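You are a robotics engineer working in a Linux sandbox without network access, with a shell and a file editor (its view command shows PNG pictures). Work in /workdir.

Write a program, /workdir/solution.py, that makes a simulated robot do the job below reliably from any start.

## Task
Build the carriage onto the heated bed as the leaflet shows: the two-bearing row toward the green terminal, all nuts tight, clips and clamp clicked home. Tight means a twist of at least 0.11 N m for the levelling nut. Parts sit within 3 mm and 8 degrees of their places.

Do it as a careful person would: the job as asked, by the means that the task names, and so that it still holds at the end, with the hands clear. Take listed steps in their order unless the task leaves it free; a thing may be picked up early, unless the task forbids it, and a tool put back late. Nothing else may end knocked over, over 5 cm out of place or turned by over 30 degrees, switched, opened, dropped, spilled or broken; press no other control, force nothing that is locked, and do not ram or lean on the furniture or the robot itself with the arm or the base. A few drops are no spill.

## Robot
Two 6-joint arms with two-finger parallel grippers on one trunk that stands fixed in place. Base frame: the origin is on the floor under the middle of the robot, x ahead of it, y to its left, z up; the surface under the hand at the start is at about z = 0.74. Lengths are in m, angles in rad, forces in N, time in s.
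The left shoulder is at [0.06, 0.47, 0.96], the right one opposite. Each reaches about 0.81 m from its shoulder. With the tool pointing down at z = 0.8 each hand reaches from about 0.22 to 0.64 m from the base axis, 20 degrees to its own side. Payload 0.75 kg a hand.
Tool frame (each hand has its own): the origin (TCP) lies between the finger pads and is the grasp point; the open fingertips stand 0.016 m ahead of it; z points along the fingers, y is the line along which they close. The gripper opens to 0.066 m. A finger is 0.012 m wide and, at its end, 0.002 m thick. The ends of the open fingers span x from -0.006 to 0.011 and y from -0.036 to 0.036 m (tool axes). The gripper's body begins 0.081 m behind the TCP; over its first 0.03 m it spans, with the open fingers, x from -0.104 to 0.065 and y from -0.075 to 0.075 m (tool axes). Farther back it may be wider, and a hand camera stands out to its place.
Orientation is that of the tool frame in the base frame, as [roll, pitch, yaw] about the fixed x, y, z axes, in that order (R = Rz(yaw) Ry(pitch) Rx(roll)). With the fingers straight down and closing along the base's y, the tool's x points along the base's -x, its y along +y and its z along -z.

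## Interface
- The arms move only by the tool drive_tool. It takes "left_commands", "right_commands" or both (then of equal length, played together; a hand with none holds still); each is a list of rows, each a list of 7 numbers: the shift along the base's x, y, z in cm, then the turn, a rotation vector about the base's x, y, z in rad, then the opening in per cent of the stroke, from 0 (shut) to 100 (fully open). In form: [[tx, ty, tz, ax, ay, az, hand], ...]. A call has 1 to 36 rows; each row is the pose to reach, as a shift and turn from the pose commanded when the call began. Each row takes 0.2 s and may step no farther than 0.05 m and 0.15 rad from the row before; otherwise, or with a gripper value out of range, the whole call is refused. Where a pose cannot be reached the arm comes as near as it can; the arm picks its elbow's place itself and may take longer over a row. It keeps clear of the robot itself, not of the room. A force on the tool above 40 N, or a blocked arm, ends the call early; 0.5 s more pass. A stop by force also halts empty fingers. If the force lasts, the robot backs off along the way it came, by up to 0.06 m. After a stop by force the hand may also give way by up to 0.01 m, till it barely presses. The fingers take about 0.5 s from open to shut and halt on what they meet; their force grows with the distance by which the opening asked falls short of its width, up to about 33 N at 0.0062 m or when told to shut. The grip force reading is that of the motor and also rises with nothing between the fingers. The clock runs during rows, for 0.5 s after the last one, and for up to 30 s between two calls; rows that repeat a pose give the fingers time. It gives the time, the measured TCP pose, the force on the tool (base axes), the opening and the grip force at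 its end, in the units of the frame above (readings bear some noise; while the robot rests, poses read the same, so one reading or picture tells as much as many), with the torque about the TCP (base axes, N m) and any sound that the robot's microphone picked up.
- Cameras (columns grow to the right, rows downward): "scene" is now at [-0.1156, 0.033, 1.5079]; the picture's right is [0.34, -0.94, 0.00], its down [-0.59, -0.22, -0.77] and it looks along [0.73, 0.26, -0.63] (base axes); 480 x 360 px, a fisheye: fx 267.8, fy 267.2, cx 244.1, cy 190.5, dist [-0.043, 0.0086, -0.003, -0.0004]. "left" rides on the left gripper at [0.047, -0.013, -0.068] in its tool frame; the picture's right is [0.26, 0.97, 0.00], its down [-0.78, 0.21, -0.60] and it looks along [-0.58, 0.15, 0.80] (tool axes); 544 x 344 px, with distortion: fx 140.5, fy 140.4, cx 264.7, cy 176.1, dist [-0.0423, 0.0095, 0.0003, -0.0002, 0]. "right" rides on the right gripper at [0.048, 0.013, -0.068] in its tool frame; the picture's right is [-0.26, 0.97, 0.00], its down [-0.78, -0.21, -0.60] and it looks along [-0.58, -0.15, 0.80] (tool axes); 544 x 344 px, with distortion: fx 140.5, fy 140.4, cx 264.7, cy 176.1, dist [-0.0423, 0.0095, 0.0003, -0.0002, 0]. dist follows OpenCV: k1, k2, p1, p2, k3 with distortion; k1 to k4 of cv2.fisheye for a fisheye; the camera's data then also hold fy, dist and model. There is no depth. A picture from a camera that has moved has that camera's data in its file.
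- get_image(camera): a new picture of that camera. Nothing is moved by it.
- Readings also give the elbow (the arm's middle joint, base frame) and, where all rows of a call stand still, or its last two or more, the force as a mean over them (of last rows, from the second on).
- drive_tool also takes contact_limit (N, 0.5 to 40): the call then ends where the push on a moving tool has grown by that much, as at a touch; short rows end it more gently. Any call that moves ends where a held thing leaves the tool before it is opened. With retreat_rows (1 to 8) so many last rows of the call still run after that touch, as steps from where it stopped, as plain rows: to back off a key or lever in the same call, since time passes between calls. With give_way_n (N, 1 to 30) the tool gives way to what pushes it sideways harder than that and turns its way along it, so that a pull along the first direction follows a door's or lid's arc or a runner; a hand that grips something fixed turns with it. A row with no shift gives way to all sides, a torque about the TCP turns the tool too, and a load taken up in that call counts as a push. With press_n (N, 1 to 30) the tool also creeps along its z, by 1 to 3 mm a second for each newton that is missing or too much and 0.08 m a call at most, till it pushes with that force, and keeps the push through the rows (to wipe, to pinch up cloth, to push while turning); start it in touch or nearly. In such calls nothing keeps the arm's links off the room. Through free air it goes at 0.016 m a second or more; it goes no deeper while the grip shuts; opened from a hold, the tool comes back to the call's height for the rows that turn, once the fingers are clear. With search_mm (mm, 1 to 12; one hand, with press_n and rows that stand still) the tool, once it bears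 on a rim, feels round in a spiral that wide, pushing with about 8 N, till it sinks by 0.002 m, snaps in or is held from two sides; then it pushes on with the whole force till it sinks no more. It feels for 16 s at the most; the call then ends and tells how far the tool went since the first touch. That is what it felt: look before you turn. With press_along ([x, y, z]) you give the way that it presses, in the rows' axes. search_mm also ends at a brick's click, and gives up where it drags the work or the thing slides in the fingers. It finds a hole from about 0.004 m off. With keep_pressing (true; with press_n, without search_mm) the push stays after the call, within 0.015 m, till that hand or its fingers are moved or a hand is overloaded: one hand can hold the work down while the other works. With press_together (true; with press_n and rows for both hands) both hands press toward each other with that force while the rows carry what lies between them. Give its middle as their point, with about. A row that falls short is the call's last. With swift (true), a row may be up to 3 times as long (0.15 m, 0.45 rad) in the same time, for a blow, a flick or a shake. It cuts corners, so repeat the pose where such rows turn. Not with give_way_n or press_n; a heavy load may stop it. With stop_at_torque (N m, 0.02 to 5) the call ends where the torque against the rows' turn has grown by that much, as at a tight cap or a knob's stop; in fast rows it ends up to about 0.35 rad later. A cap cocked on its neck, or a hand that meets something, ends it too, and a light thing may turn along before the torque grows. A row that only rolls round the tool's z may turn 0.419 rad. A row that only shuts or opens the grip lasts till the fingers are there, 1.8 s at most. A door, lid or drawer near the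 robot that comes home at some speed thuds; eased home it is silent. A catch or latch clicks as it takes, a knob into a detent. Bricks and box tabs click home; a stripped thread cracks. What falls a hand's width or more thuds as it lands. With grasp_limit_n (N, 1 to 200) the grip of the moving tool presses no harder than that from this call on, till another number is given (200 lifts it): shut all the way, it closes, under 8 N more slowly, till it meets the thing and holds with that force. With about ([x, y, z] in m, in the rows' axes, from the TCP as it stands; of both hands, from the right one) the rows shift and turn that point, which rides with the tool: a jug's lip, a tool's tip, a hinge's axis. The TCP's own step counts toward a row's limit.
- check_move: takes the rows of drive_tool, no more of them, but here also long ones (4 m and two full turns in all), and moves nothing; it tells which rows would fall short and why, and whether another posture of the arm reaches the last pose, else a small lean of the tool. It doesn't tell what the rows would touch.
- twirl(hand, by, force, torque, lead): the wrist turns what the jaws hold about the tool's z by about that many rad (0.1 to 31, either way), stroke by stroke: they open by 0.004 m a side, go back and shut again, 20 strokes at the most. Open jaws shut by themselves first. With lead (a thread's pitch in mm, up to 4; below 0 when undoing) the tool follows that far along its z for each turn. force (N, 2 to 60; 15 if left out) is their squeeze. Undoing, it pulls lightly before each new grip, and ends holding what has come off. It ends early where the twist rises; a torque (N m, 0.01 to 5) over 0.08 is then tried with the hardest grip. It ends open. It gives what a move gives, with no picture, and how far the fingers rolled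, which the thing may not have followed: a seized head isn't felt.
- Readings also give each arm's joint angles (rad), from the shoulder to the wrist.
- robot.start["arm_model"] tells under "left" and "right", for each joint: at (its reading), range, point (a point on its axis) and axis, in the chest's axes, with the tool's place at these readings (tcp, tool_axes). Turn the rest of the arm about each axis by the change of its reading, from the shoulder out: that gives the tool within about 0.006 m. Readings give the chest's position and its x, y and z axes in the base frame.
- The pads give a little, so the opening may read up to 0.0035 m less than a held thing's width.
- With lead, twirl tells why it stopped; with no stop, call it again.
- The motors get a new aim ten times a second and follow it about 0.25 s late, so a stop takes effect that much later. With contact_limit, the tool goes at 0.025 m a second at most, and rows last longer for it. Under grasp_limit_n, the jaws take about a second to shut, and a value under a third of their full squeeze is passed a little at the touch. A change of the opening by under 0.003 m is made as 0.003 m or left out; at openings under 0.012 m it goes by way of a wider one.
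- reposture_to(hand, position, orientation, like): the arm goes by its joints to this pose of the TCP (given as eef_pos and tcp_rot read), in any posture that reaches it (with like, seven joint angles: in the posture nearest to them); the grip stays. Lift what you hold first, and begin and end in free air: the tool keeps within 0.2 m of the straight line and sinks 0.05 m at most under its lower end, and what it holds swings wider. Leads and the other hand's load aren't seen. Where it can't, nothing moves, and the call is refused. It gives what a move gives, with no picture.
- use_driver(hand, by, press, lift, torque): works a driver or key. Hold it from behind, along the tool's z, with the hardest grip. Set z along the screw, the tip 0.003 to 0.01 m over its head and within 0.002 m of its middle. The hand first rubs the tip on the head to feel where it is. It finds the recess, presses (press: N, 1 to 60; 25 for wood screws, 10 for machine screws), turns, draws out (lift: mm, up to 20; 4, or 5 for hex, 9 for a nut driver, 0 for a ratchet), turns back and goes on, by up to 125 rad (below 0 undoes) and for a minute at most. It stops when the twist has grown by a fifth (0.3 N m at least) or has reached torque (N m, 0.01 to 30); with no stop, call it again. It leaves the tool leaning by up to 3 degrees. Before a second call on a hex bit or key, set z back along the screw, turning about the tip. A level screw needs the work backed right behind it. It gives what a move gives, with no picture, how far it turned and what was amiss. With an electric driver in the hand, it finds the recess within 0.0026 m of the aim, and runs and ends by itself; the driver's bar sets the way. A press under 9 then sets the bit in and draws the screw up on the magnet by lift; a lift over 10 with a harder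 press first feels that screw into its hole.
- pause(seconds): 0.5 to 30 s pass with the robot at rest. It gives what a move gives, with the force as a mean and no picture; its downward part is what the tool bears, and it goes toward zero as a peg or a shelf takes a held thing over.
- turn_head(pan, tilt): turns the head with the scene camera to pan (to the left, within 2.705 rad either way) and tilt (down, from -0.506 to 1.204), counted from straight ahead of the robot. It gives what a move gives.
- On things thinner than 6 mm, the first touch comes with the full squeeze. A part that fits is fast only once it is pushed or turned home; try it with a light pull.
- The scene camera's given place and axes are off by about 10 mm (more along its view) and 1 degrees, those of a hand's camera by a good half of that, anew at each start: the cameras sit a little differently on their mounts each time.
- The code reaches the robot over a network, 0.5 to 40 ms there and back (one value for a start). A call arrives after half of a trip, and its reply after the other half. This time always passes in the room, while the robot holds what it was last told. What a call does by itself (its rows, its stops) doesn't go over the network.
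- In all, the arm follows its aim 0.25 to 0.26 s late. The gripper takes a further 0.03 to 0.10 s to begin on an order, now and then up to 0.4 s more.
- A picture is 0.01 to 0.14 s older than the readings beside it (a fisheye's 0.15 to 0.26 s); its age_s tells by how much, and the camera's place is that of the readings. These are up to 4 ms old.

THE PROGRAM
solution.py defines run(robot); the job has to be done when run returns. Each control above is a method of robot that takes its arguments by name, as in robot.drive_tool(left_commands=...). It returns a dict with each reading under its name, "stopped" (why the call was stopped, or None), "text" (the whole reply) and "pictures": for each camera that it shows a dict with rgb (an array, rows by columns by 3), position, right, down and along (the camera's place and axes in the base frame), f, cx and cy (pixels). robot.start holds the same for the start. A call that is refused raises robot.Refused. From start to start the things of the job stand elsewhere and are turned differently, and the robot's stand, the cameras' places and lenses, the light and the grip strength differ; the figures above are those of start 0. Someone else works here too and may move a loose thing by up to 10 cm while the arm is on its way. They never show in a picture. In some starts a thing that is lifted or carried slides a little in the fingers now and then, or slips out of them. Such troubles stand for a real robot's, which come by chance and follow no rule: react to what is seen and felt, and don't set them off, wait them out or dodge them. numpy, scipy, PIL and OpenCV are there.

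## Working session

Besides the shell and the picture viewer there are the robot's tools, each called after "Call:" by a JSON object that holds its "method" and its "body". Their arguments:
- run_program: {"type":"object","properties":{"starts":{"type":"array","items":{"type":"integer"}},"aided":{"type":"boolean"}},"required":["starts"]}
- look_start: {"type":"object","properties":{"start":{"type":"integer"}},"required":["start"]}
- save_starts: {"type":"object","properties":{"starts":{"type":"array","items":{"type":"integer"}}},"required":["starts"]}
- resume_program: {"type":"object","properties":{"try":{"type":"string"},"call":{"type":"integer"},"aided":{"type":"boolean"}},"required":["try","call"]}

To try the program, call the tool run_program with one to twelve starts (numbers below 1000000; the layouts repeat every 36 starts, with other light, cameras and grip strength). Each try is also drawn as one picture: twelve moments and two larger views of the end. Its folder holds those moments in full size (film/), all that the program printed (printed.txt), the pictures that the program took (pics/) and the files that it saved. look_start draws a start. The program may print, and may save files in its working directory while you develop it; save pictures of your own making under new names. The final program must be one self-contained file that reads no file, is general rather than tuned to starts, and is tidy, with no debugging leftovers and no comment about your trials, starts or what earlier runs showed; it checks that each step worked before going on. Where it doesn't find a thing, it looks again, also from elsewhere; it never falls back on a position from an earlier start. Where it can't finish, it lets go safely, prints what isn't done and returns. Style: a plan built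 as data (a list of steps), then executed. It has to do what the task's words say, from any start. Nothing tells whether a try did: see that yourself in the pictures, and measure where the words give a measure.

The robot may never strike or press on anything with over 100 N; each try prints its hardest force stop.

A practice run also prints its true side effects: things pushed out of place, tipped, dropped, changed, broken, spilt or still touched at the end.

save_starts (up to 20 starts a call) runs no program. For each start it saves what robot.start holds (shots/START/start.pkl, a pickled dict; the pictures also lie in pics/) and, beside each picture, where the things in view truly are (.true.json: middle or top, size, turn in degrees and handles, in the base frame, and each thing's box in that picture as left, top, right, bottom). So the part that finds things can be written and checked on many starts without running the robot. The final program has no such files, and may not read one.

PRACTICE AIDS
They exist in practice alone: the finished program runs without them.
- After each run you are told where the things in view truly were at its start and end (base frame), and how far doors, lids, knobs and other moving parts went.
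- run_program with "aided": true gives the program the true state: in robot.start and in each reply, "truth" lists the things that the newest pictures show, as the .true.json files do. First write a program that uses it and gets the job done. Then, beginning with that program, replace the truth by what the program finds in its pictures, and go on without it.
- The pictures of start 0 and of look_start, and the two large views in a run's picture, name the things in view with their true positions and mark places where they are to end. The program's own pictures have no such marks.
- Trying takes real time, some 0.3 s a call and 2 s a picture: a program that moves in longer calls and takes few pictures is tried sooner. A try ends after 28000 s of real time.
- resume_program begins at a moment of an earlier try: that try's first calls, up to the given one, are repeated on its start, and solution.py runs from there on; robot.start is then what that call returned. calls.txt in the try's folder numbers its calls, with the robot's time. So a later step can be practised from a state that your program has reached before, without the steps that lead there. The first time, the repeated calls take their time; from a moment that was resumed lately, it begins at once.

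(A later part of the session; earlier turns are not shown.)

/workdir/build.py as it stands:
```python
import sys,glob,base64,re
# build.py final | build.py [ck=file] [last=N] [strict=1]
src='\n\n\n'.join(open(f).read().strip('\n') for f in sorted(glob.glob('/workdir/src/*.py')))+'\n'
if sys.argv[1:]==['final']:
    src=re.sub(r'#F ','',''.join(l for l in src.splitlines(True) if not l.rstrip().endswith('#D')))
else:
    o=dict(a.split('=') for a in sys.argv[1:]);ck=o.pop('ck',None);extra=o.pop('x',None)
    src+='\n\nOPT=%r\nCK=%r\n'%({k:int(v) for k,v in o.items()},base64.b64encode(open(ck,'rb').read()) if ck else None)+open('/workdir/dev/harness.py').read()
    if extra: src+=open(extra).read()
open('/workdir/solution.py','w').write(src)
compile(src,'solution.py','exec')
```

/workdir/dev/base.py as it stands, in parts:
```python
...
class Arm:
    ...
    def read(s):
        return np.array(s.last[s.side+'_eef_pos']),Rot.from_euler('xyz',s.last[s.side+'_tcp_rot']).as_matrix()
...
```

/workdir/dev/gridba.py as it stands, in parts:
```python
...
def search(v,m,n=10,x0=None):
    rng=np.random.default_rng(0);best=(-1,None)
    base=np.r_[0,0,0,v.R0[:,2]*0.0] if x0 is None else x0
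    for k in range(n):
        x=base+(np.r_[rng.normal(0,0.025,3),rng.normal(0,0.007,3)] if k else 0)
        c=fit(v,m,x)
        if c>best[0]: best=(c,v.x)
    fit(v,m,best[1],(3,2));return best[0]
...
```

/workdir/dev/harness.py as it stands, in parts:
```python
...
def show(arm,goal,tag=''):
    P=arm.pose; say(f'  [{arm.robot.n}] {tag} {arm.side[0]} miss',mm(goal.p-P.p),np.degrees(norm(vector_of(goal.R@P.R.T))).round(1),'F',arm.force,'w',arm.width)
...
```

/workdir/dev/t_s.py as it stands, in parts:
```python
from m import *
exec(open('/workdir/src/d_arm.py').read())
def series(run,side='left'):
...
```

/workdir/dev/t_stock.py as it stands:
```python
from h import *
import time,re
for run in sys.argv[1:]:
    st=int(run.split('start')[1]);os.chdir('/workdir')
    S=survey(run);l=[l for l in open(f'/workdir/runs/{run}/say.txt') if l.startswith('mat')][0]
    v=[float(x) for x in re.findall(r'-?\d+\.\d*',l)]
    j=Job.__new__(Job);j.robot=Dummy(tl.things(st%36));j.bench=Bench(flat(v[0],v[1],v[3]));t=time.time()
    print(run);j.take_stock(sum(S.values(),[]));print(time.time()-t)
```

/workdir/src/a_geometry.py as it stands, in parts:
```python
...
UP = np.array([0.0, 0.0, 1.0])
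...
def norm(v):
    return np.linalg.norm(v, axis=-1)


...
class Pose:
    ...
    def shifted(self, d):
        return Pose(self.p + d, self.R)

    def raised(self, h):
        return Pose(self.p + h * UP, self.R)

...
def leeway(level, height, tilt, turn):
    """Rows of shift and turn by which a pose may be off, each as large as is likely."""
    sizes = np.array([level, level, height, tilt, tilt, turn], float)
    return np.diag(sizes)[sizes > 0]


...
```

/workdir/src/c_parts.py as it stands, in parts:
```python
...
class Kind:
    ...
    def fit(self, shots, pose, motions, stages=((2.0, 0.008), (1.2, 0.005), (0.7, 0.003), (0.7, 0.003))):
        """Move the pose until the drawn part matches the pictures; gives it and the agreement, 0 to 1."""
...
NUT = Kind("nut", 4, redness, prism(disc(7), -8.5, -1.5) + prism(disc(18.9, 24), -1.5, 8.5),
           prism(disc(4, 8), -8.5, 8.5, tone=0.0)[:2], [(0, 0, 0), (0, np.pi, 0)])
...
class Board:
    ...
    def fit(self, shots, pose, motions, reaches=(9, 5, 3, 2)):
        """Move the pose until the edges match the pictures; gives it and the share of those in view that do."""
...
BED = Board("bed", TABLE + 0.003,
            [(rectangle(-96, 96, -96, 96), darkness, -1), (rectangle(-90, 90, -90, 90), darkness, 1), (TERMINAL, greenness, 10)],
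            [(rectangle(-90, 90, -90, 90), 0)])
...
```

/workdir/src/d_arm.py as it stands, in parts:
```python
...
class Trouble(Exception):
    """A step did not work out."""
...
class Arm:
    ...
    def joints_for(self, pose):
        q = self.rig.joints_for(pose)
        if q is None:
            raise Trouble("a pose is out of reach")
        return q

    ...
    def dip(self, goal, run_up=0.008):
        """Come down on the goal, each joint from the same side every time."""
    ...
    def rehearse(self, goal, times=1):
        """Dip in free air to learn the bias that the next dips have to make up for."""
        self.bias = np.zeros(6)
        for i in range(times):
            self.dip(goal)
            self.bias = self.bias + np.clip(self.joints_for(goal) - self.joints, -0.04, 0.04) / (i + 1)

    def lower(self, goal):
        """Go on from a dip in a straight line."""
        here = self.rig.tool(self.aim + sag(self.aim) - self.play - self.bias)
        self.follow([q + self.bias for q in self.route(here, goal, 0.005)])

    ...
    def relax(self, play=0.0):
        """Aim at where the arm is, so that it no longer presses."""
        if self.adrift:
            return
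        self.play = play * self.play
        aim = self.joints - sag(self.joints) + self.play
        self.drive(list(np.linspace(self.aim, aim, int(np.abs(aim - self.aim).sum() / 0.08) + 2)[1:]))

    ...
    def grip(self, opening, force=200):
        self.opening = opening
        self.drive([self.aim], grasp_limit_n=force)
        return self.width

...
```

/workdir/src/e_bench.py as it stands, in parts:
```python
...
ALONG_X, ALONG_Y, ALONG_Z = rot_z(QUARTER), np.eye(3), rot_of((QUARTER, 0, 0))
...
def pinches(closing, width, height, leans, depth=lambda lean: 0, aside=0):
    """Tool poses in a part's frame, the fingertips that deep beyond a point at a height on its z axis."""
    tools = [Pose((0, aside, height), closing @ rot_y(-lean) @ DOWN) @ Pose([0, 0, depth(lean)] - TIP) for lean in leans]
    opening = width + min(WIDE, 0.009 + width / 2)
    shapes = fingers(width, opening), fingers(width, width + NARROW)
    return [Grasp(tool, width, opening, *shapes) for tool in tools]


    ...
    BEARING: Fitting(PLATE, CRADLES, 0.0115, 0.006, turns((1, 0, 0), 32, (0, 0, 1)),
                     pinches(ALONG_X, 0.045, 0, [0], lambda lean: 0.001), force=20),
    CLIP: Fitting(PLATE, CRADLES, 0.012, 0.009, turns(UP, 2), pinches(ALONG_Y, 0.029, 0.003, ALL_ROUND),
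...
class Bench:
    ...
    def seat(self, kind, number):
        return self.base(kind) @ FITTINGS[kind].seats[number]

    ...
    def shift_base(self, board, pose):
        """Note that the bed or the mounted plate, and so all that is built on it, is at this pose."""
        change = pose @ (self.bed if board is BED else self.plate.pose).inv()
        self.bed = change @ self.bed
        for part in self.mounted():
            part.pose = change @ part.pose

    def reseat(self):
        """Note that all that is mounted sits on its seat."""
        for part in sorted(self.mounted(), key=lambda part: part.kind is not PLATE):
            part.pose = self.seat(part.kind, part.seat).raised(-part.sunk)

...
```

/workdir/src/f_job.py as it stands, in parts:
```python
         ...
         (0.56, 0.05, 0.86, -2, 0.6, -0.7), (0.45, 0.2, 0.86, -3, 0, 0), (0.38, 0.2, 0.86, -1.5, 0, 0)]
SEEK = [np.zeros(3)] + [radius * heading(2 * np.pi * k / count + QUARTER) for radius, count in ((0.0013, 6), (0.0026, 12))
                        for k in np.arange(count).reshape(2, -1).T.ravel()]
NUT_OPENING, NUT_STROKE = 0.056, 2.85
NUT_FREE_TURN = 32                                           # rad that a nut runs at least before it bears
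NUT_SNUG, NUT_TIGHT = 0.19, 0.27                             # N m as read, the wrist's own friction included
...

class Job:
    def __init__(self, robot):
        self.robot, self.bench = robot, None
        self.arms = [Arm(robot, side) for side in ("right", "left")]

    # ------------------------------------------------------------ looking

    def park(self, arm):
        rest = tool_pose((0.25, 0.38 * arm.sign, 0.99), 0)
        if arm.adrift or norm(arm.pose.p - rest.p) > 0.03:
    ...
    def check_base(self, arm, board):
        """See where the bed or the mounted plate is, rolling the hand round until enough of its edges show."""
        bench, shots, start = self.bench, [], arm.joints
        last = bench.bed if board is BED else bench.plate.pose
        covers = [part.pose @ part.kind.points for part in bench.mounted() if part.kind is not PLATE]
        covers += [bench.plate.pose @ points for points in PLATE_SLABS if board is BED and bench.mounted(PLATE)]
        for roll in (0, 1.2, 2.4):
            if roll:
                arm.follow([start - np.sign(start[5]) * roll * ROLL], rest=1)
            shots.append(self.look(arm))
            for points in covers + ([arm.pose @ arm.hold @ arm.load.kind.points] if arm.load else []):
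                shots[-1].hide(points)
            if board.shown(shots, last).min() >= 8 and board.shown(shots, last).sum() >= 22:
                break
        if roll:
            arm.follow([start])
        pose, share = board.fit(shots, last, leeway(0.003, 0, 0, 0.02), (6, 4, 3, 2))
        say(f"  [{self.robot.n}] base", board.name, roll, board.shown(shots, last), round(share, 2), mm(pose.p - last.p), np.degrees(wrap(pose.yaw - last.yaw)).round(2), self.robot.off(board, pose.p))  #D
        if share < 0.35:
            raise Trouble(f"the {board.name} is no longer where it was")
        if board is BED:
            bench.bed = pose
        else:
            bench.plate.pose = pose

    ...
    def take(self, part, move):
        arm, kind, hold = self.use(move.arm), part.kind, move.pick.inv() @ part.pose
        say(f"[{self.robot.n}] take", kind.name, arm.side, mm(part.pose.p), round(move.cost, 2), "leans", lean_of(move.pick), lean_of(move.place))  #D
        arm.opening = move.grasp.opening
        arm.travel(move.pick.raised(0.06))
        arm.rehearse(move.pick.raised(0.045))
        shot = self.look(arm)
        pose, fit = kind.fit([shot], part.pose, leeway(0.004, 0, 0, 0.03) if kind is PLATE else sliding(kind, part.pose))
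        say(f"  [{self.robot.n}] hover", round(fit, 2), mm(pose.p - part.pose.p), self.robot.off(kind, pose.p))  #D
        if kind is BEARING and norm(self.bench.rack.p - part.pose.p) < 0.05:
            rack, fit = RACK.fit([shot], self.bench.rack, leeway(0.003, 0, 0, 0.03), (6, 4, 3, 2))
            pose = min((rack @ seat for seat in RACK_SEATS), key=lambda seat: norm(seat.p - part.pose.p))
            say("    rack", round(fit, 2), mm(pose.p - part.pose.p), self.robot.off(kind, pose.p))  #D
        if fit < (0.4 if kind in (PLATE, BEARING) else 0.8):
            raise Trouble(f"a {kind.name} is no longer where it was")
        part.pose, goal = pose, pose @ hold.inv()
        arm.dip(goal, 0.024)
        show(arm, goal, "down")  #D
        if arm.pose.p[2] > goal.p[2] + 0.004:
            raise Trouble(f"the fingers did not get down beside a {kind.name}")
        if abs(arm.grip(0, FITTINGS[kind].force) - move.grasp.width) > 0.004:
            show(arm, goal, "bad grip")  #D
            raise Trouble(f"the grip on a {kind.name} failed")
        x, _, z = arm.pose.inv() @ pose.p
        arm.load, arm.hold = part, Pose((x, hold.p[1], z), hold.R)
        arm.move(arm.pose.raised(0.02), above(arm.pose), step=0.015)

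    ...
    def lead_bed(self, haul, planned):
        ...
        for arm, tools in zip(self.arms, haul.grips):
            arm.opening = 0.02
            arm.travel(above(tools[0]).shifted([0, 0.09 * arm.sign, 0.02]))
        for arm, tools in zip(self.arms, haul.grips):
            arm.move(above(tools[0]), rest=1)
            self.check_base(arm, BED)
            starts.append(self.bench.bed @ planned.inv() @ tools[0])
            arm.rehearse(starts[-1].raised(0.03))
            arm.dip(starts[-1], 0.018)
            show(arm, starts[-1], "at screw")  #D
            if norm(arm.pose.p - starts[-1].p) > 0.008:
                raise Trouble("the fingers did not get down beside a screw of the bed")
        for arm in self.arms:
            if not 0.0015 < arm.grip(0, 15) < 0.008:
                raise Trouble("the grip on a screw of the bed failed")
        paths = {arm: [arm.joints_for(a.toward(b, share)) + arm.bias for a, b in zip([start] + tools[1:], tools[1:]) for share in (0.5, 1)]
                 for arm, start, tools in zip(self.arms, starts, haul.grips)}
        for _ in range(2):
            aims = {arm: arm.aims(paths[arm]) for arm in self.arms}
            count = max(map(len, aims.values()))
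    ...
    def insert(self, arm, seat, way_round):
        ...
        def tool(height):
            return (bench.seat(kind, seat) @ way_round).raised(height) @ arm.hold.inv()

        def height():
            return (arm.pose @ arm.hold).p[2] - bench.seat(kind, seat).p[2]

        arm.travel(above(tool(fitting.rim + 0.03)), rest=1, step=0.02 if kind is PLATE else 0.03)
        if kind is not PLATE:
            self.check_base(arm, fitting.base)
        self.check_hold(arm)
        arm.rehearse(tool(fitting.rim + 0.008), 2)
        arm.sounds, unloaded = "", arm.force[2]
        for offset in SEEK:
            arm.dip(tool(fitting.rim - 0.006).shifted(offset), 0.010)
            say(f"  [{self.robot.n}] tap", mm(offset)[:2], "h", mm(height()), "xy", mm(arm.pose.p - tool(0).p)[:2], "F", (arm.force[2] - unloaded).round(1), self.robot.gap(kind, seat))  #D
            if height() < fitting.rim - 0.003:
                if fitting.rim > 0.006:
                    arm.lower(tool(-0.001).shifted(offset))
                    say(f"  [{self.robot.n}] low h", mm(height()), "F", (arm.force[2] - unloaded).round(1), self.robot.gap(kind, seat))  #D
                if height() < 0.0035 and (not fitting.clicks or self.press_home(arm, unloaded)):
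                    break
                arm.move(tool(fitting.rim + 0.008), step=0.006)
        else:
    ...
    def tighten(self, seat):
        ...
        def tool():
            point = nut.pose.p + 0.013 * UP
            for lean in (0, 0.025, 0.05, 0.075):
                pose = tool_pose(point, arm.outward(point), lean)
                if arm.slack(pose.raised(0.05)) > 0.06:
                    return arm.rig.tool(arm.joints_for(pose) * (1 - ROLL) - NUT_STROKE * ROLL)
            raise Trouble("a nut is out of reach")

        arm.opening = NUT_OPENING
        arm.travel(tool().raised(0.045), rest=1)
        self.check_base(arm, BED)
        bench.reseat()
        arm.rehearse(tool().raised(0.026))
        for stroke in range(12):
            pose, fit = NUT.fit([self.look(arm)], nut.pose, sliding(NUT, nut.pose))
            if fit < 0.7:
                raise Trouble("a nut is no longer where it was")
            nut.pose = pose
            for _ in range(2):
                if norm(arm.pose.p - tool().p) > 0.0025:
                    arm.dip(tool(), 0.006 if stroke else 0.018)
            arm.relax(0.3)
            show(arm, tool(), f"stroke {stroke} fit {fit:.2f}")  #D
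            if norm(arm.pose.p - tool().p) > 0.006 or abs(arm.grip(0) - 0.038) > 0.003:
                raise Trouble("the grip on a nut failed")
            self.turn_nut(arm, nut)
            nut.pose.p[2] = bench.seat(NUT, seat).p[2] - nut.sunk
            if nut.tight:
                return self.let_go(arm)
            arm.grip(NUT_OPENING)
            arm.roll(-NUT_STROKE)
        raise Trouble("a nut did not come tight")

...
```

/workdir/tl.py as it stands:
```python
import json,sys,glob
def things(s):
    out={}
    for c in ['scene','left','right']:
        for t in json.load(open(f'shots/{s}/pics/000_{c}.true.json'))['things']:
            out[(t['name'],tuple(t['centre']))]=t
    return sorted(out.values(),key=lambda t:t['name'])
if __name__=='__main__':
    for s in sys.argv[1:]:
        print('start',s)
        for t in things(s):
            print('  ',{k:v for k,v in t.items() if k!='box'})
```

```bash
cd /workdir; cat runs/037_start4/say.txt | cut -c1-170; cd dev; python3 t_stock.py 033_start13 033_start0 2>&1 | cut -c1-250
```

```text
== 11 tighten nut 1 call 334 t 0 real 0
  [343] base bed 2.4 [34. 11.] 0.89 [-0.4 -0.8  0. ] 0.06 T[ 4 -1 17]
  [347] stroke 0 fit 0.99 l miss [-2.2  1.1 -0.9] 0.3 F [ 3.2 -3.8 -1.1] w 0.0559
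  [349] turned 5.7 twist -0.01 0.0378 G[ 1  1 -1] t0 y4 -90.0
  [353] stroke 1 fit 0.99 l miss [-1.5  0.2 -1.1] 0.3 F [ 0.6 -0.8 -0.9] w 0.0559
  [355] turned 11.4 twist 0.05 0.0382 G[ 0  0 -1] t0 y38 -91.0
  [359] stroke 2 fit 0.99 l miss [-0.8  1.  -1.9] 0.6 F [-0.9 -1.2 -0.7] w 0.0563
  [361] turned 17.1 twist 0.11 0.0386 G[ 0  0 -2] t0 y72 -91.0
  [366] stroke 3 fit 0.99 l miss [-1.8  2.3  0.4] 0.4 F [ 2.5 -1.8 -0.6] w 0.0556
  [368] turned 22.8 twist 0.07 0.0378 G[ 1  0 -3] t0 y107 -91.0
  [373] stroke 4 fit 0.99 l miss [-1.   0.7 -1.2] 0.3 F [ 2.4 -1.4 -0.3] w 0.0559
  [375] turned 28.5 twist 0.11 0.0378 G[ 0 -1 -3] t0 y142 -91.0
  [379] stroke 5 fit 0.99 l miss [-1.6  0.4 -1.5] 0.8 F [ 0.2 -0.9 -0.3] w 0.0559
  [381] turned 32.0 twist 0.15 0.0378 G[ 0  0 -4] t0 y-58 -91.0
  [382] turned 32.4 twist 0.05 0.0378 G[ 0  0 -4] t0 y-81 -91.0
  [383] turned 32.8 twist 0.04 0.0378 G[ 0  0 -4] t0 y-104 -91.0
  [384] turned 33.2 twist 0.11 0.0378 G[ 0 -1 -4] t0 y-126 -91.0
  [385] turned 33.6 twist 0.10 0.0378 G[ 0  0 -4] t0 y-149 -91.0
  [386] turned 34.0 twist 0.10 0.0378 G[ 0  0 -4] t0 y-172 -91.0
  [387] turned 34.2 twist 0.15 0.0378 G[ 0  0 -4] t0 y179 -91.0
  [391] stroke 6 fit 0.99 l miss [-1.5  1.5 -1.8] 1.3 F [ 3.6 -4.  -1.4] w 0.0556
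  [393] turned 34.6 twist 0.10 0.0378 G[ 0  1 -4] t0 y157 -91.0
  [394] turned 35.0 twist 0.04 0.0378 G[ 1  1 -4] t0 y133 -91.0
  [395] turned 35.4 twist 0.09 0.0378 G[ 0  0 -4] t0 y110 -92.0
  [396] turned 35.8 twist 0.15 0.0378 G[ 0  0 -4] t0 y87 -92.0
  [397] turned 36.2 twist 0.11 0.0378 G[ 0  0 -4] t0 y64 -92.0
  [398] turned 36.6 twist 0.07 0.0378 G[ 0  0 -4] t0 y41 -92.0
  [399] turned 37.0 twist 0.13 0.0378 G[ 0  1 -4] t0 y18 -91.0
  [400] turned 37.4 twist 0.06 0.0378 G[ 1  0 -5] t0 y-5 -91.0
  [401] turned 37.8 twist 0.17 0.0378 G[ 0  0 -4] t0 y-27 -91.0
  [402] turned 38.2 twist 0.09 0.0378 G[ 0  0 -4] t0 y-50 -91.0
  [403] turned 38.6 twist 0.35 0.0378 G[ 0  0 -4] t0 y-73 -91.0
  [404] turned 38.7 twist 0.34 0.0378 G[ 0  1 -4] t0 y-81 -91.0
== 12 tighten nut 3 call 406 t 683 real 301
  [412] base bed 1.2 [17. 24.] 0.29 [-1.9  0.   0. ] -1.16 T[ 4  7 17]
TROUBLE [412] tighten nut 3: the bed is no longer where it was
END call 412 t 698 real 326
033_start13
board bed [578.3  33.2 743. ] -92.1 0.87 0.95
board plate [563.9 247.4 757.2] -74.2 0.84 0.95
board rack [ 469.9 -126.9  744.5] 174.2 0.9 0.77
stock nut 4 [(0.99, 535.5, -204.2, 'T[6 3 0]'), (0.99, 434.5, -194.9, 'T[5 3 0]'), (0.98, 581.5, -116.8, 'T[6 3 0]'), (0.98, 686.5, -142.2, 'T[6 5 0]')]
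stock spacer 4 [(0.96, 416.3, -2.8, 'T[5 3 0]'), (0.95, 346.3, 352.7, 'T[3 3 0]'), (0.95, 389.8, 47.2, 'T[4 3 0]'), (0.95, 417.8, -72.7, 'T[5 3 0]')]
stock clip 3 [(0.99, 455.4, -30.6, 'T[5 4 0]t90'), (0.98, 426.9, 332.1, 'T[  -5 -141    0]t90'), (0.98, 418.4, 188.1, 'T[4 3 0]t90')]
stock clamp 1 [(0.93, 371.7, -4.2, 'T[4 2 0]t90')]
stock bearing 3 [(0.88, 429.0, -122.4, 'T[6 2 0]t90'), (0.88, 511.2, -130.9, 'T[4 4 0]t90'), (0.87, 470.0, -126.7, 'T[5 4 0]t90')]
6.663942337036133
033_start0
board bed [542.   -7.1 743. ] -90.6 0.86 0.93
board plate [501.3 259.  757.2] -101.0 0.87 0.9
board rack [ 446.3 -177.9  744.5] 22.6 0.88 0.86
stock nut 4 [(1.0, 659.4, -217.6, 'T[-5 -4  0]'), (0.99, 324.4, -244.6, 'T[-6 -2  0]'), (0.99, 600.7, -189.0, 'T[-6 -4  0]'), (0.99, 315.2, -89.3, 'T[-5 -2  0]')]
stock spacer 4 [(0.96, 365.1, 292.6, 'T[-3 -3  0]'), (0.96, 399.1, -41.8, 'T[-5 -2  0]'), (0.95, 400.3, 83.9, 'T[-4 -3  0]'), (0.95, 326.3, 107.9, 'T[-4 -2  0]'), (0.85, 759.9, 284.1, 'T[-398    6    0]')]
stock clip 3 [(0.98, 362.2, 168.5, 'T[-3 -2  0]t90'), (0.94, 561.0, -245.6, 'T[-6 -4  0]t90'), (0.93, 501.6, -265.6, 'T[-7 -3  0]t90')]
stock clamp 1 [(0.97, 403.0, 34.2, '')]
stock bearing 3 [(0.91, 409.0, -193.3, 'T[-5 -3  0]t90'), (0.89, 446.5, -177.9, 'T[-6 -3  0]t90'), (0.88, 484.0, -162.4, 'T[-6 -3  0]t90')]
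6.304784536361694
```

```bash
cd /workdir; python3 - <<'E'
def sub(f,a,b,n=1):
    s=open(f).read(); assert s.count(a)>=1,(f,a); assert n==0 or s.count(a)==n,(f,a,s.count(a)); open(f,'w').write(s.replace(a,b))
F='src/f_job.py'
sub(F,'''            point = nut.pose.p + 0.013 * UP
''','''            point = bench.seat(NUT, seat).p + 0.011 * UP
''')
sub(F,'''        bench.reseat()
        arm.rehearse(tool().raised(0.026))
''','''        bench.reseat()
        arm.rehearse(tool().raised(0.026), 2)
''')
sub(F,'''            nut.pose = pose
            for _ in range(2):
                if norm(arm.pose.p - tool().p) > 0.0025:
                    arm.dip(tool(), 0.006 if stroke else 0.018)
            arm.relax(0.3)
''','''            bench.shift_base(BED, bench.bed.shifted(pose.p - nut.pose.p))
            for _ in range(2):
                if norm(arm.pose.p - tool().p) > (0.004 if stroke else 0.0025):
                    arm.dip(tool(), 0.006 if stroke else 0.018)
                    arm.relax(0.3)
''')
sub(F,'''            nut.pose.p[2] = bench.seat(NUT, seat).p[2] - nut.sunk
''','''            bench.reseat()
''')
sub(F,'''        pose, share = board.fit(shots, last, leeway(0.003, 0, 0, 0.02), (6, 4, 3, 2))
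''','''        pose, share = board.fit(shots, last, leeway(0.003, 0, 0, 0.02), (6, 4, 3, 2))
        if share < 0.55:
            pose, share = max((pose, share), board.fit(shots, last, leeway(0.01, 0, 0, 0.1), (16, 9, 5, 3, 2)),
                              key=lambda fit: fit[1])
''')
E
python3 build.py ck=runs/033_start4/ck11.pkl strict=1 && echo ok
```

```text
ok
```

Call:
{"method": "resume_program", "body": {"try": "033_start4", "call": 334, "aided": true}}

```text
start 4: the program ran to its end; ended at 1175 s after 367 calls; force stops 0; side effects: hb frame is still touched; hb bearing2 is still touched; picture: runs/038_start4/film.png
truly, at the start (base frame, m): heated bed middle [0.54, 0.065, 0.76], turned -90.0 degrees; carriage plate middle [0.543, 0.295, 0.762], turned -90.0 degrees; silicone spacer middle [0.395, 0.361, 0.749], turned 141.0 degrees; silicone spacer middle [0.457, 0.185, 0.749], turned -7.0 degrees; silicone spacer middle [0.369, -0.006, 0.749], turned -137.0 degrees; silicone spacer middle [0.422, 0.157, 0.749], turned 166.0 degrees; linear bearing middle [0.342, -0.133, 0.752], turned -146.0 degrees; linear bearing middle [0.375, -0.11, 0.752], turned -146.0 degrees; linear bearing middle [0.408, -0.088, 0.752], turned -146.0 degrees; levelling nut middle [0.341, 0.127, 0.748], turned 5.0 degrees; levelling nut middle [0.615, -0.244, 0.748], turned -165.0 degrees; levelling nut middle [0.349, -0.216, 0.748], turned 95.0 degrees; levelling nut middle [0.525, -0.16, 0.748], turned -97.0 degrees; bearing clip middle [0.315, 0.247, 0.747], turned 36.0 degrees; bearing clip middle [0.378, 0.244, 0.747], turned -41.0 degrees; bearing clip middle [0.357, 0.055, 0.747], turned -132.0 degrees
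truly, at the end (base frame, m): heated bed middle [0.379, 0.129, 0.76], turned -93.0 degrees; carriage plate middle [0.379, 0.129, 0.77], turned -93.0 degrees; silicone spacer middle [0.312, 0.203, 0.753], turned 94.0 degrees; silicone spacer middle [0.306, 0.063, 0.753], turned -24.0 degrees; silicone spacer middle [0.446, 0.056, 0.753], turned 18.0 degrees; linear bearing middle [0.411, 0.156, 0.777], turned 176.0 degrees; linear bearing middle [0.349, 0.13, 0.777], turned 176.0 degrees; linear bearing middle [0.408, 0.096, 0.782], turned -177.0 degrees; levelling nut middle [0.453, 0.196, 0.774], turned -46.0 degrees; levelling nut middle [0.313, 0.203, 0.774], turned -84.0 degrees; levelling nut middle [0.446, 0.056, 0.774], turned 169.0 degrees; levelling nut middle [0.306, 0.063, 0.774], turned -122.0 degrees; bearing clip middle [0.315, 0.247, 0.747], turned 36.0 degrees; bearing clip middle [0.375, 0.279, 0.747], turned 61.0 degrees; belt clamp middle [0.661, 0.132, 0.746], turned 47.0 degrees; bearing cradle middle [0.372, -0.113, 0.745], turned -56.0 degrees
lay in bearing 3: a bearing did not go onto its seat
```

```bash
cd /workdir; cat runs/038_start4/say.txt | cut -c1-150 | grep -v "turned 3[2-6]\.. twist 0.[01]"
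```

```text
== 11 tighten nut 1 call 334 t 0 real 0
  [343] base bed 2.4 [33. 11.] 0.89 [-0.3 -0.9  0. ] 0.09 T[ 4 -1 17]
  [350] stroke 0 fit 0.99 l miss [-1.6  1.1  0.4] 0.4 F [ 1.  -1.9  0.6] w 0.0559
  [352] turned 5.7 twist 0.04 0.0378 G[-1  0 -1] t0 y4 -90.0
  [355] stroke 1 fit 0.99 l miss [-2.  -0.3  0.9] 0.7 F [-0.5  1.6  0.1] w 0.0559
  [357] turned 11.4 twist 0.06 0.0382 G[ 0 -1 -1] t0 y38 -90.0
  [360] stroke 2 fit 0.99 l miss [-1.2  0.3  1.2] 0.7 F [ 0.   1.3 -1.2] w 0.0563
  [362] turned 17.1 twist 0.14 0.0386 G[ 0 -1 -2] t0 y72 -90.0
  [365] stroke 3 fit 0.99 l miss [-1.7  0.3  1.5] 0.7 F [ 0.8  1.2 -0.9] w 0.0556
  [367] turned 22.8 twist 0.07 0.0384 G[ 0  0 -2] t0 y107 -90.0
  [370] stroke 4 fit 0.99 l miss [-2.   0.4  1.4] 0.8 F [ 0.4  0.4 -0.7] w 0.0554
  [372] turned 28.5 twist 0.08 0.0378 G[ 0  0 -3] t0 y143 -89.0
  [375] stroke 5 fit 0.99 l miss [-1.1  1.1  1.7] 0.9 F [ 0.6  0.3 -0.5] w 0.0559
  [386] stroke 6 fit 0.99 l miss [-1.6  1.1  1.5] 0.9 F [-1.2  0.4 -0.2] w 0.0556
  [394] turned 37.0 twist 0.02 0.0378 G[ 0  0 -4] t0 y19 -89.0
  [395] turned 37.4 twist 0.12 0.0378 G[ 0  0 -5] t0 y-4 -89.0
  [396] turned 37.8 twist 0.12 0.0378 G[-1  0 -5] t0 y-27 -89.0
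  [397] turned 38.2 twist 0.17 0.0378 G[ 0 -1 -4] t0 y-50 -89.0
  [398] turned 38.6 twist 0.33 0.0378 G[ 0  0 -5] t0 y-72 -89.0
  [399] turned 38.8 twist 0.41 0.0378 G[ 0 -1 -5] t0 y-81 -89.0
== 12 tighten nut 3 call 401 t 677 real 241
  [407] base bed 1.2 [17. 24.] 0.82 [1.9 0.1 0. ] 0.76 T[ 3 -1 17]
  [412] stroke 0 fit 0.98 l miss [-1.6 -1.2  0.4] 0.1 F [ 1.3 -1.3 -0.5] w 0.0556
  [414] turned 5.7 twist 0.06 0.0386 G[ 0  0 -1] t0 y-70 -89.0
  [417] stroke 1 fit 0.99 l miss [ 0.6 -0.3  1. ] 0.8 F [-1.1  1.1  0.3] w 0.0556
  [419] turned 11.4 twist 0.09 0.038 G[ 0  0 -2] t0 y-34 -88.0
  [422] stroke 2 fit 0.99 l miss [0.5 1.1 0.7] 1.0 F [-0.5  0.8  0.2] w 0.0561
  [424] turned 17.1 twist 0.12 0.0378 G[ 1  0 -2] t0 y0 -88.0
  [427] stroke 3 fit 0.98 l miss [ 0.2 -0.4  1.7] 0.7 F [-0.5  0.8 -0.1] w 0.0556
  [429] turned 22.8 twist 0.06 0.0378 G[ 1  0 -3] t0 y34 -88.0
  [432] stroke 4 fit 0.99 l miss [1.4 0.3 2.2] 1.2 F [-0.2 -0.3 -0.8] w 0.0559
  [434] turned 28.5 twist 0.09 0.038 G[ 0  0 -3] t0 y68 -88.0
  [437] stroke 5 fit 0.99 l miss [ 0.8 -0.2  1.3] 0.9 F [-6.5  7.1 -0.8] w 0.0561
  [448] stroke 6 fit 0.99 l miss [-0.   0.4  1.3] 0.5 F [ 4.9 -3.5 -0.3] w 0.0556
  [456] turned 37.0 twist 0.12 0.0389 G[ 0  0 -4] t0 y-59 -88.0
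  [457] turned 37.4 twist 0.05 0.0389 G[ 1  0 -4] t0 y-82 -88.0
  [458] turned 37.8 twist 0.13 0.0389 G[ 0  1 -4] t0 y-104 -88.0
  [459] turned 38.2 twist 0.14 0.0389 G[ 0  1 -4] t0 y-128 -88.0
  [460] turned 38.6 twist 0.18 0.0389 G[ 0  0 -4] t0 y-150 -89.0
  [461] turned 39.0 twist 0.26 0.0389 G[ 0  1 -5] t0 y-173 -89.0
  [462] turned 39.1 twist 0.43 0.0389 G[ 1  0 -5] t0 y179 -89.0
  [463] turned 39.3 twist 0.47 0.0389 G[ 0  0 -5] t0 y170 -92.0
== 13 tighten nut 2 call 465 t 769 real 439
  [468] base bed 0 [11. 14.] 0.91 [0.8 2.  0. ] -2.69 T[ 3 -2 17]
  [473] stroke 0 fit 0.99 l miss [-0.6 -0.1  0.3] 0.3 F [ 2.9 -5.2 -1. ] w 0.0559
  [475] turned 5.7 twist 0.10 0.0378 G[ 0  0 -1] t0 y-40 -92.0
  [478] stroke 1 fit 0.99 l miss [-0.6 -0.7  0.9] 0.9 F [ 1.9 -2.6 -0.7] w 0.0556
  [480] turned 11.4 twist 0.07 0.0378 G[ 0  0 -1] t0 y-6 -92.0
  [483] stroke 2 fit 0.99 l miss [-0.2 -0.5  1.3] 1.1 F [ 0.9 -1.1  0.2] w 0.0559
  [485] turned 17.1 twist 0.11 0.0382 G[ 0  1 -2] t0 y28 -92.0
  [488] stroke 3 fit 0.99 l miss [-0.5 -0.1  1.3] 0.6 F [ 3.4 -3.7 -1.1] w 0.0563
  [490] turned 22.8 twist 0.10 0.0386 G[-1  0 -3] t0 y60 -92.0
  [493] stroke 4 fit 0.99 l miss [-1.1 -0.1  1.3] 0.7 F [ 0.9 -1.3 -0.9] w 0.0556
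  [495] turned 28.5 twist 0.08 0.0389 G[ 0  1 -3] t0 y93 -92.0
  [498] stroke 5 fit 0.99 l miss [-0.7  0.2  1.2] 1.0 F [-1.1  2.  -1.1] w 0.0559
  [509] stroke 6 fit 0.99 l miss [-0.2 -0.1  1.5] 1.1 F [-0.8  2.1 -2.4] w 0.0556
  [517] turned 37.0 twist 0.13 0.038 G[ 0  1 -4] t0 y-30 -92.0
  [518] turned 37.4 twist 0.05 0.038 G[ 0  0 -4] t0 y-54 -92.0
  [519] turned 37.8 twist 0.12 0.038 G[-1  0 -4] t0 y-76 -92.0
  [520] turned 38.2 twist 0.21 0.038 G[-1  1 -4] t0 y-99 -92.0
  [521] turned 38.4 twist 0.24 0.0378 G[-1  1 -4] t0 y-107 -92.0
  [522] turned 38.5 twist 0.27 0.0378 G[-1  1 -4] t0 y-115 -92.0
  [523] turned 38.7 twist 0.29 0.0378 G[-1  1 -4] t0 y-122 -92.0
== 14 tighten nut 4 call 525 t 855 real 634
  [533] base bed 2.4 [26.  4.] 0.68 [0.5 0.1 0. ] -0.06 T[ 4 -2 17]
  [538] stroke 0 fit 0.97 l miss [-0.9 -1.2 -0.8] 0.3 F [-1.   0.7  0.6] w 0.0559
  [540] turned 5.7 twist 0.12 0.0384 G[ 0 -1 -1] t0 y63 -92.0
  [543] stroke 1 fit 0.98 l miss [-1.   0.6 -0.5] 1.1 F [ 2.1 -1.1 -0.5] w 0.0554
  [545] turned 11.4 twist 0.08 0.0378 G[ 0  0 -2] t0 y98 -92.0
  [548] stroke 2 fit 0.98 l miss [-1.8  0.3 -0.1] 0.6 F [-0.2  1.3 -1. ] w 0.0559
  [550] turned 17.1 twist 0.10 0.0378 G[ 1 -1 -2] t0 y132 -91.0
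  [553] stroke 3 fit 0.98 l miss [-1.8  0.6 -0.3] 1.2 F [-1.2  1.4 -0.4] w 0.0556
  [555] turned 22.8 twist 0.11 0.0378 G[ 1 -1 -3] t0 y166 -91.0
  [558] stroke 4 fit 0.98 l miss [-1.7  0.1 -0.2] 0.9 F [-2.3  0.8  0.9] w 0.0556
  [560] turned 28.5 twist 0.11 0.038 G[ 0  0 -3] t0 y-160 -91.0
  [563] stroke 5 fit 0.98 l miss [-0.8  0.1 -0.2] 1.1 F [ 0.9 -0.6 -0.7] w 0.0561
  [574] stroke 6 fit 0.98 l miss [-1.4 -0.4 -0.1] 1.1 F [ 1.4 -0.9 -0.9] w 0.0565
  [582] turned 37.0 twist 0.13 0.0384 G[-1  1 -4] t0 y75 -93.0
  [583] turned 37.4 twist 0.12 0.0384 G[-1  1 -4] t0 y52 -93.0
  [584] turned 37.8 twist 0.10 0.0384 G[-1  1 -5] t0 y29 -93.0
  [585] turned 38.2 twist 0.05 0.0384 G[ 0  1 -5] t0 y7 -93.0
  [586] turned 38.6 twist 0.19 0.0384 G[-1  1 -5] t0 y-16 -93.0
  [587] turned 39.0 twist 0.34 0.0384 G[ 1 -1 -4] t0 y-38 -92.0
  [588] turned 39.1 twist 0.48 0.0384 G[ 0  1 -4] t0 y-46 -93.0
== 15 lay in bearing 1 call 590 t 952 real 846
[592] take bearing right [ 340.  -132.1  752. ] 0.98 leans 0.0 0.0
  [595] hover 0.92 [0.5 0.2 0. ] T[ 1 -1  0]t90
    rack 0.75 [1.  0.6 0. ] T[ 1 -1  0]t90
  [596] down r miss [2.4 1.9 0.6] 0.4 F [-3.  -3.2  2.4] w 0.0596
  [601] set down r miss [-1.8 -2.4 -1.6] 0.3 F [ 0.6 -0.8  2. ] w 0.0441
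[605] take bearing left [331.8 -27.6 747.5] 0.07 leans 0.0 -0.2
  [608] hover 0.99 [0.  0.6 0. ] T[ 3 -2  0]t90
  [609] down l miss [ 0.9 -0.2  0. ] 0.2 F [-0.3 -1.6  2.3] w 0.0605
  [613] base plate 0 [10. 13.] 0.7 [-0.3 -1.9  0. ] -1.11 T[3 1 5]
  [614] hold bearing 0.96 [-0.3 -0.3 -0. ] w 0.0441 T[ 3 -1  0]t90
  [617] tap [0. 0.] h 1.5 xy [0.1 2. ] F 1.5 G[-1  0  2] t90 y177
  [620] seated bearing 0.93 [-0.3  1.4  0. ] G[ 0 -1  1] t90 y176
== 16 lay in bearing 2 call 620 t 1015 real 927
[622] take bearing right [ 373.4 -109.1  752. ] 1.28 leans 0.0 0.0
  [625] hover 0.89 [-0.4 -0.5  0. ] T[ 1 -1  0]t90
    rack 0.83 [-0.5 -0.7  0. ] T[ 1 -1  0]t90
  [626] down r miss [ 0.8 -0.3 -0.8] 0.6 F [1.  0.6 2.5] w 0.0601
  [631] set down r miss [-1.5  0.4 -0.1] 0.4 F [1.3 0.8 3.1] w 0.0441
[635] take bearing left [331.5 -30.4 747.5] 0.07 leans 0.0 -0.2
  [638] hover 0.99 [-1.   0.1  0. ] T[ 4 -1  0]t90
  [639] down l miss [ 1.1 -2.5  2.1] 0.3 F [-2.8  6.1  1.9] w 0.0601
  [646] base plate 1.2 [18. 20.] 0.71 [-0.1 -0.7  0. ] 0.2 T[3 1 5]
  [647] hold bearing 0.92 [-0.8 -1.   0. ] w 0.0441 T[3 0 0]t90
  [650] tap [0. 0.] h 5.2 xy [-0.2 -0.9] F 6.8 G[-1 -4  6] t90 y177
  [651] tap [0.  1.3] h 5.2 xy [ 0.4 -0.6] F 5.1 G[-1 -4  6] t90 y177
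  [652] tap [-0.  -1.3] h 5.2 xy [ 0.1 -2.8] F 6.6 G[-1 -6  6] t90 y177
  [653] tap [-1.1  0.7] h 2.3 xy [0.5 1.6] F 0.2 G[-1 -1  3] t91 y178
  [656] seated bearing 0.9 [0.3 1.8 0. ] G[ 0 -1  1] t90 y176
== 17 lay in bearing 3 call 656 t 1086 real 1030
[658] take bearing right [406.7 -86.  752. ] 1.28 leans 0.0 0.0
  [661] hover 0.91 [1.4 0.  0. ] T[-1 -3  0]t90
    rack 1.0 [-1.6 -1.8  0. ] T[ 2 -1  0]t90
  [662] down r miss [ 0.7  0.5 -0.4] 0.3 F [ 0.6 -0.2  2.3] w 0.0601
  [667] set down r miss [-0.5  0.5  0. ] 0.1 F [0.6 0.7 2.2] w 0.0441
[671] take bearing left [330.5 -30.5 747.5] 0.37 leans 0.0 -0.2
  [674] hover 0.99 [ 0.  -1.2  0. ] T[ 4 -1  0]t90
  [675] down l miss [ 1.8 -2.1  3.8] 1.0 F [-5.7  8.1  2.9] w 0.0601
  [679] base plate 0 [10. 14.] 0.71 [0.  0.4 0. ] 0.11 T[3 1 5]
  [680] hold bearing 0.96 [-1.1  0.4  0.2] w 0.0441 T[ 3 -1  0]t89
  [683] tap [0. 0.] h 4.7 xy [ 1.5 -1.6] F 6.4 G[ 1 -3  6] t90 y176
  [684] tap [0.  1.3] h 4.6 xy [ 1.1 -0.3] F 5.9 G[ 0 -1  6] t90 y177
  [685] tap [-0.  -1.3] h 4.5 xy [ 1.6 -1.9] F 6.4 G[ 1 -3  6] t90 y176
  [686] tap [-1.1  0.7] h 5.0 xy [-0.3 -1.4] F 4.9 G[-1 -2  6] t90 y176
  [687] tap [ 1.1 -0.7] h 4.9 xy [ 2.6 -0.1] F 5.9 G[ 2 -1  6] t90 y176
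  [688] tap [-1.1 -0.6] h 4.5 xy [-0.8 -1.7] F 4.8 G[-2 -3  6] t90 y176
  [689] tap [1.1 0.6] h 4.6 xy [ 3.1 -0.1] F 6.7 G[ 2 -1  6] t91 y177
  [690] tap [0.  2.6] h 4.1 xy [1.1 0.4] F 6.2 G[0 0 6] t91 y177
  [691] tap [-0.  -2.6] h 4.7 xy [ 1.4 -4.5] F 5.4 G[ 0 -5  6] t91 y177
  [692] tap [-1.3  2.3] h 4.5 xy [0.5 1. ] F 3.3 G[0 0 6] t90 y177
  [693] tap [ 1.3 -2.3] h 4.8 xy [ 2.6 -3.1] F 5.8 G[ 2 -4  6] t90 y176
  [694] tap [-2.3  1.3] h 4.5 xy [-0.1  0.6] F 4.9 G[-1  0  6] t91 y178
  [695] tap [ 2.3 -1.3] h 4.4 xy [ 3.1 -3. ] F 8.9 G[ 2 -4  6] t90 y177
  [696] tap [-2.6  0. ] h 4.6 xy [-0.7 -0.7] F 5.4 G[-2 -2  6] t91 y178
  [697] tap [ 2.6 -0. ] h 4.7 xy [ 3.6 -0.9] F 4.6 G[ 2 -2  6] t90 y177
  [698] tap [-2.3 -1.3] h 3.4 xy [-0.4 -2.8] F 6.9 G[-2 -4  5] t92 y-177
  [699] tap [2.3 1.3] h 4.0 xy [2.4 0.1] F 7.2 G[ 1 -1  6] t92 y-176
  [700] tap [-1.3 -2.3] h 3.3 xy [-0.5 -2.4] F 5.7 G[-2 -3  5] t92 y-177
  [701] tap [1.3 2.3] h 4.2 xy [ 1.7 -0.1] F 6.9 G[ 1 -1  6] t92 y-177
TROUBLE [701] lay in bearing 3: a bearing did not go onto its seat
END call 701 t 1175 real 1188
```

```bash
cd /workdir; python3 - <<'E'
def sub(f,a,b,n=1):
    s=open(f).read(); assert s.count(a)>=1,(f,a); assert n==0 or s.count(a)==n,(f,a,s.count(a)); open(f,'w').write(s.replace(a,b))
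F='src/f_job.py';D='src/d_arm.py';E='src/e_bench.py'
sub(F,"NUT_FREE_TURN = 32  ","NUT_FREE_TURN = 34.3")
sub(E,"pinches(ALONG_X, 0.045, 0, [0], lambda lean: 0.001)","pinches(ALONG_X, 0.045, 0, [0], lambda lean: -0.001)")
sub(D,'''    def lower(self, goal):''','''    def come_down(self, goal, run_up, within):
        """Dip, and dip again until the tool is that near the goal; gives False if something is in the way."""
        for again in range(3):
            self.dip(goal, 0.008 if again else run_up)
            show(self, goal, "down")  #D
            miss = self.pose.p - goal.p
            if norm(miss) < within or miss[2] > 0.005:
                break
            self.bias = self.bias + 0.7 * np.clip(self.joints_for(goal) - self.joints, -0.03, 0.03)
        return miss[2] < 0.004 and norm(miss) < 0.007

    def lower(self, goal):''')
sub(F,'''        arm.dip(goal, 0.024)
        show(arm, goal, "down")  #D
        if arm.pose.p[2] > goal.p[2] + 0.004:
''','''        if not arm.come_down(goal, 0.024, 0.002):
''')
sub(F,'''            arm.dip(starts[-1], 0.018)
            show(arm, starts[-1], "at screw")  #D
            if norm(arm.pose.p - starts[-1].p) > 0.008:
''','''            if not arm.come_down(starts[-1], 0.018, 0.003):
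''')
sub(F,'''            for _ in range(2):
                if norm(arm.pose.p - tool().p) > (0.004 if stroke else 0.0025):
                    arm.dip(tool(), 0.006 if stroke else 0.018)
                    arm.relax(0.3)
            show(arm, tool(), f"stroke {stroke} fit {fit:.2f}")  #D
            if norm(arm.pose.p - tool().p) > 0.006 or abs(arm.grip(0) - 0.038) > 0.003:
''','''            if norm(arm.pose.p - tool().p) > 0.004:
                if not arm.come_down(tool(), 0.018, 0.0022):
                    raise Trouble("the fingers did not get down beside a nut")
                arm.relax(0.3)
            show(arm, tool(), f"stroke {stroke} fit {fit:.2f}")  #D
            if abs(arm.grip(0) - 0.038) > 0.003:
''')
sub(F,"arm.rehearse(tool().raised(0.026), 2)","arm.rehearse(tool().raised(0.026))")
s=open(F).read()
a=s.index("SEEK = [");b=s.index("NUT_OPENING, NUT_STROKE =")
s=s[:a]+s[b:]
s=s.replace('''class Job:
''','''class Search:
    """Chooses where to try a part next, from where it has come down in vain."""

    SPOTS = np.array([[x, y, 0] for x, y in product(np.arange(-12, 13) * 0.0004, repeat=2)])

    def __init__(self):
        self.odds, self.slips = np.exp(-0.5 * (norm(self.SPOTS) / 0.0013) ** 2), [np.zeros(3)]

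    def aim(self):
        return self.SPOTS[np.argmax(self.odds)] - np.mean(self.slips, 0)

    def missed(self, aimed, reached):
        reached = reached * [1, 1, 0]
        self.odds *= 1 - 0.9 * np.exp(-0.5 * (norm(self.SPOTS - reached) / 0.0008) ** 2)
        self.slips.append(np.clip(reached - aimed, -0.003, 0.003))


class Job:
''')
s=s.replace('''        arm.sounds, unloaded = "", arm.force[2]
        for offset in SEEK:
            arm.dip(tool(fitting.rim - 0.006).shifted(offset), 0.010)
''','''        arm.sounds, unloaded, search = "", arm.force[2], Search()
        for _ in range(24):
            offset = search.aim()
            arm.dip(tool(fitting.rim - 0.006).shifted(offset), 0.010)
            search.missed(offset, arm.pose.p - tool(0).p)
''')
open(F,'w').write(s)
E
python3 build.py ck=runs/038_start4/ck17.pkl strict=1 && echo ok; grep -n "^ *65[4-8]\b" runs/038_start4/calls.txt | cut -c1-120; tail -2 runs/038_start4/calls.txt | cut -c1-200; head -3 runs/038_start4/calls.txt | cut -c1-200
```

```text
ok
654:654 1083.8 s drive_tool
655:655 1085.5 s drive_tool
656:656 1085.5 s get_image
657:657 1088.7 s drive_tool
658:658 1089.4 s reposture_to
700 1173.5 s drive_tool
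701 1175.3 s drive_tool
1 2.5 s drive_tool
2 5.1 s drive_tool
3 6.3 s turn_head
```

```bash
cd /workdir; cat dev/dry.py; cat dev/t_plan.py | head -50; free -m
```

```text
"""kinematic dry run with perfect vision: catches programming errors and routes"""
import sys,os;sys.path.insert(0,'/workdir/dev')
from t_plan import *
import m
G=m.__dict__;G['OPT']={};G['CK']=None;exec(open('/workdir/dev/harness.py').read(),G)
class Fake:
    Refused=KeyError
    def __init__(s,st):
        s.start=pickle.load(open(f'/workdir/shots/{st}/start.pkl','rb'));s.rep=dict(s.start);s.rows=0
    def drive_tool(s,**kw):
        r=dict(s.rep,stopped=None,text='')
        for a in s.job.arms:
            rows=kw.get(a.side+'_commands')
            if not rows: continue
            assert 1<=len(rows)<=36;prev=np.zeros(7);s.rows+=len(rows)+2.5;P0=forward(a.side,a.aim)
            for row in np.array(rows):
                assert norm(row[:3]-prev[:3])<=5,row
                v=vector_of(rot_of(row[3:6])@rot_of(prev[3:6]).T);P=Pose(P0.p+row[:3]/100,rot_of(row[3:6])@P0.R)
                assert norm(v)<=0.15 or (norm(v)<0.419 and norm(np.cross(v,P.R[:,2]))<1e-3),v
                prev=row;q=inverse(a.side,P);assert q is not None and (q>JOINT_LOW-0.03).all() and (q<JOINT_HIGH+0.03).all(),q
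                for b in s.job.arms:
                    if b is not a and len(kw)<2 or b is not a and 'grasp_limit_n' in kw: s.gap=min(s.gap,gap_between(P,b.pose) if norm(P.p-b.pose.p)<0.35 else 1)
            q=q+sag(q)-a.play;T=forward(a.side,q);r[a.side+'_eef_pos']=T.p;r[a.side+'_tcp_rot']=Rotation.from_matrix(T.R).as_euler('xyz')
            r[a.side+'_width']=max(row[6]/100*0.066,s.w);r['heard']='snap' if a.load else ''
            r[a.side+'_ft_torque']=[0,0,0.1+0.3*('stop_at_torque' in kw and s.k%7==6)];s.k+='stop_at_torque' in kw
        s.rep=r;return r
    def turn_head(s,**k): return s.rep
    def get_image(s,camera): return s.start
for st in map(int,sys.argv[1:]):
    os.chdir('/workdir');arms,b=world(st);os.chdir('/tmp');open('say.txt','w');f=Fake(st);f.w=0.004;f.k=0;f.gap=1
    G['calibrate']=lambda *a:(b.mat,1);Kind.fit=Board.fit=lambda s,shots,pose,*a:(pose,0.99)
    def stock(s,shots): s.bench=b
    Job.take_stock=stock;Shot.balance=lambda *a:1;Shot.hide=lambda *a:1
    if not hasattr(Job,'i0'): Job.i0=Job.__init__;Job.t0=Job.take
    def init(s,r): Job.i0(s,r);f.job=s
    def take(s,p,mv):
        f.w=mv.grasp.width;Job.t0(s,p,mv)
    def lead(s,*a): f.w=0.004;Job.l0(s,*a)
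    if not hasattr(Job,'l0'): Job.l0=Job.lead_bed
    Job.__init__=init;Job.take=take;Job.lead_bed=lead;G['Rec'].keep=lambda *a:0;G['Rec'].flush=lambda *a:0;G['OPT']['strict']=1
    print(st,end=' ');run(f);print('   sim s',round(f.rows*0.2),'joint routes',open('say.txt').read().count('joint route'),'gap',round(f.gap,3),flush=True)
import sys,os;sys.path.insert(0,'/workdir/dev');sys.path.insert(0,'/workdir');os.chdir('/workdir')
from m import *
from tl import things
import time,builtins
def say(*a): print(*a) if os.environ.get("V") else None
import m;m.say=say
class R: pass
def world(st):
    r=R();r.start=pickle.load(open(f'shots/{st}/start.pkl','rb'));r.n=0
    arms=[Arm(r,s) for s in('right','left')]
    mat=find_mat(Shot(r.start['pictures']['scene']));b=Bench(mat);T=things(st);rng=np.random.default_rng(st)
    for t in T:
        x,y,_=t['centre'];a=np.radians(t['yaw']);n=t['name']
        if 'bed' in n:b.bed=flat(x,y,a,BED.top)
        if 'plate' in n:b.plate=Part(PLATE,flat(x,y,a,PLATE.top));b.rest=b.plate.pose;b.parts.append(b.plate)
        for k,o in((SPACER,0),(NUT,0),(CLIP,np.pi),(CLAMP,0)):
            if n.endswith(k.name): b.parts.append(Part(k,flat(x,y,a+o,0)@k.rests[0]))
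    B=[t for t in T if 'linear' in t['name']];b.rack=flat(*np.mean([t['centre'] for t in B],0)[:2],np.radians(B[0]['yaw']),RACK.top)
    b.parts+=[Part(BEARING,b.rack@s) for s in RACK_SEATS]
    for k in(SPACER,CLAMP,CLIP):
        while len(b.loose(k))<k.count:
            p=b.mat@[rng.uniform(0.02,0.3),rng.uniform(0.02,0.56),0]
            if at(room_around(b.solids()),p)>0.035: b.parts.append(Part(k,flat(*p[:2],rng.uniform(0,6.3),0)@k.rests[0]))
    return arms,b
def lean(T): return round(float(np.arccos(min(1,-T.R[2,2]))*np.sign(-T.R[2,0])),1)
def d(mv): return f'{mv.arm.side[0]}{mv.cost:.1f}({lean(mv.pick)},{lean(mv.place)})'
def do(part,mv): part.moves+=1;part.pose=mv.place@mv.pick.inv()@part.pose
if __name__=='__main__':
  for st in map(int,sys.argv[1:]):
    arms,b=world(st);t0=time.time();out=[str(st)]
    try:
        h=plan_haul(arms,b);g=h.path[-1];out.append(f'bed->{g.p[0]:.2f},{g.p[1]:.2f},d{np.degrees(wrap(g.yaw-b.bed.yaw)):.0f} r{screw_reach(g).max():.3f} {time.time()-t0:.0f}s')
        for part in in_the_way(b,h.path):
            mv=plan_set_down(arms,b,part,ways_to_take(arms,b,part),keep_free=reserved(h.path))
            if mv.arm is None: raise Trouble('clear '+part.kind.name)
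            do(part,mv);out.append(f'c{mv.cost-DETOUR:.1f}')
        b.bed=g
        for k in(SPACER,PLATE,NUT,BEARING,CLIP,CLAMP):
            n=0;out.append('|'+k.name[:4])
            while b.empty_seats(k):
                part,mv,seat=plan_mounting(arms,b,k);do(part,mv);part.seat=seat
                out.append(('*' if seat is None else '')+(d(mv) if mv.cost>1.3 or k in(PLATE,CLAMP) or seat is None else '.'));n+=1
                if n>9: raise Trouble('loop')
    except Trouble as e: out.append('TROUBLE '+str(e))
    print(*out,f'{time.time()-t0:.0f}s',flush=True)
               total        used        free      shared  buff/cache   available
Mem:            3984         324        3690          13         186        3659
Swap:              0           0           0
```

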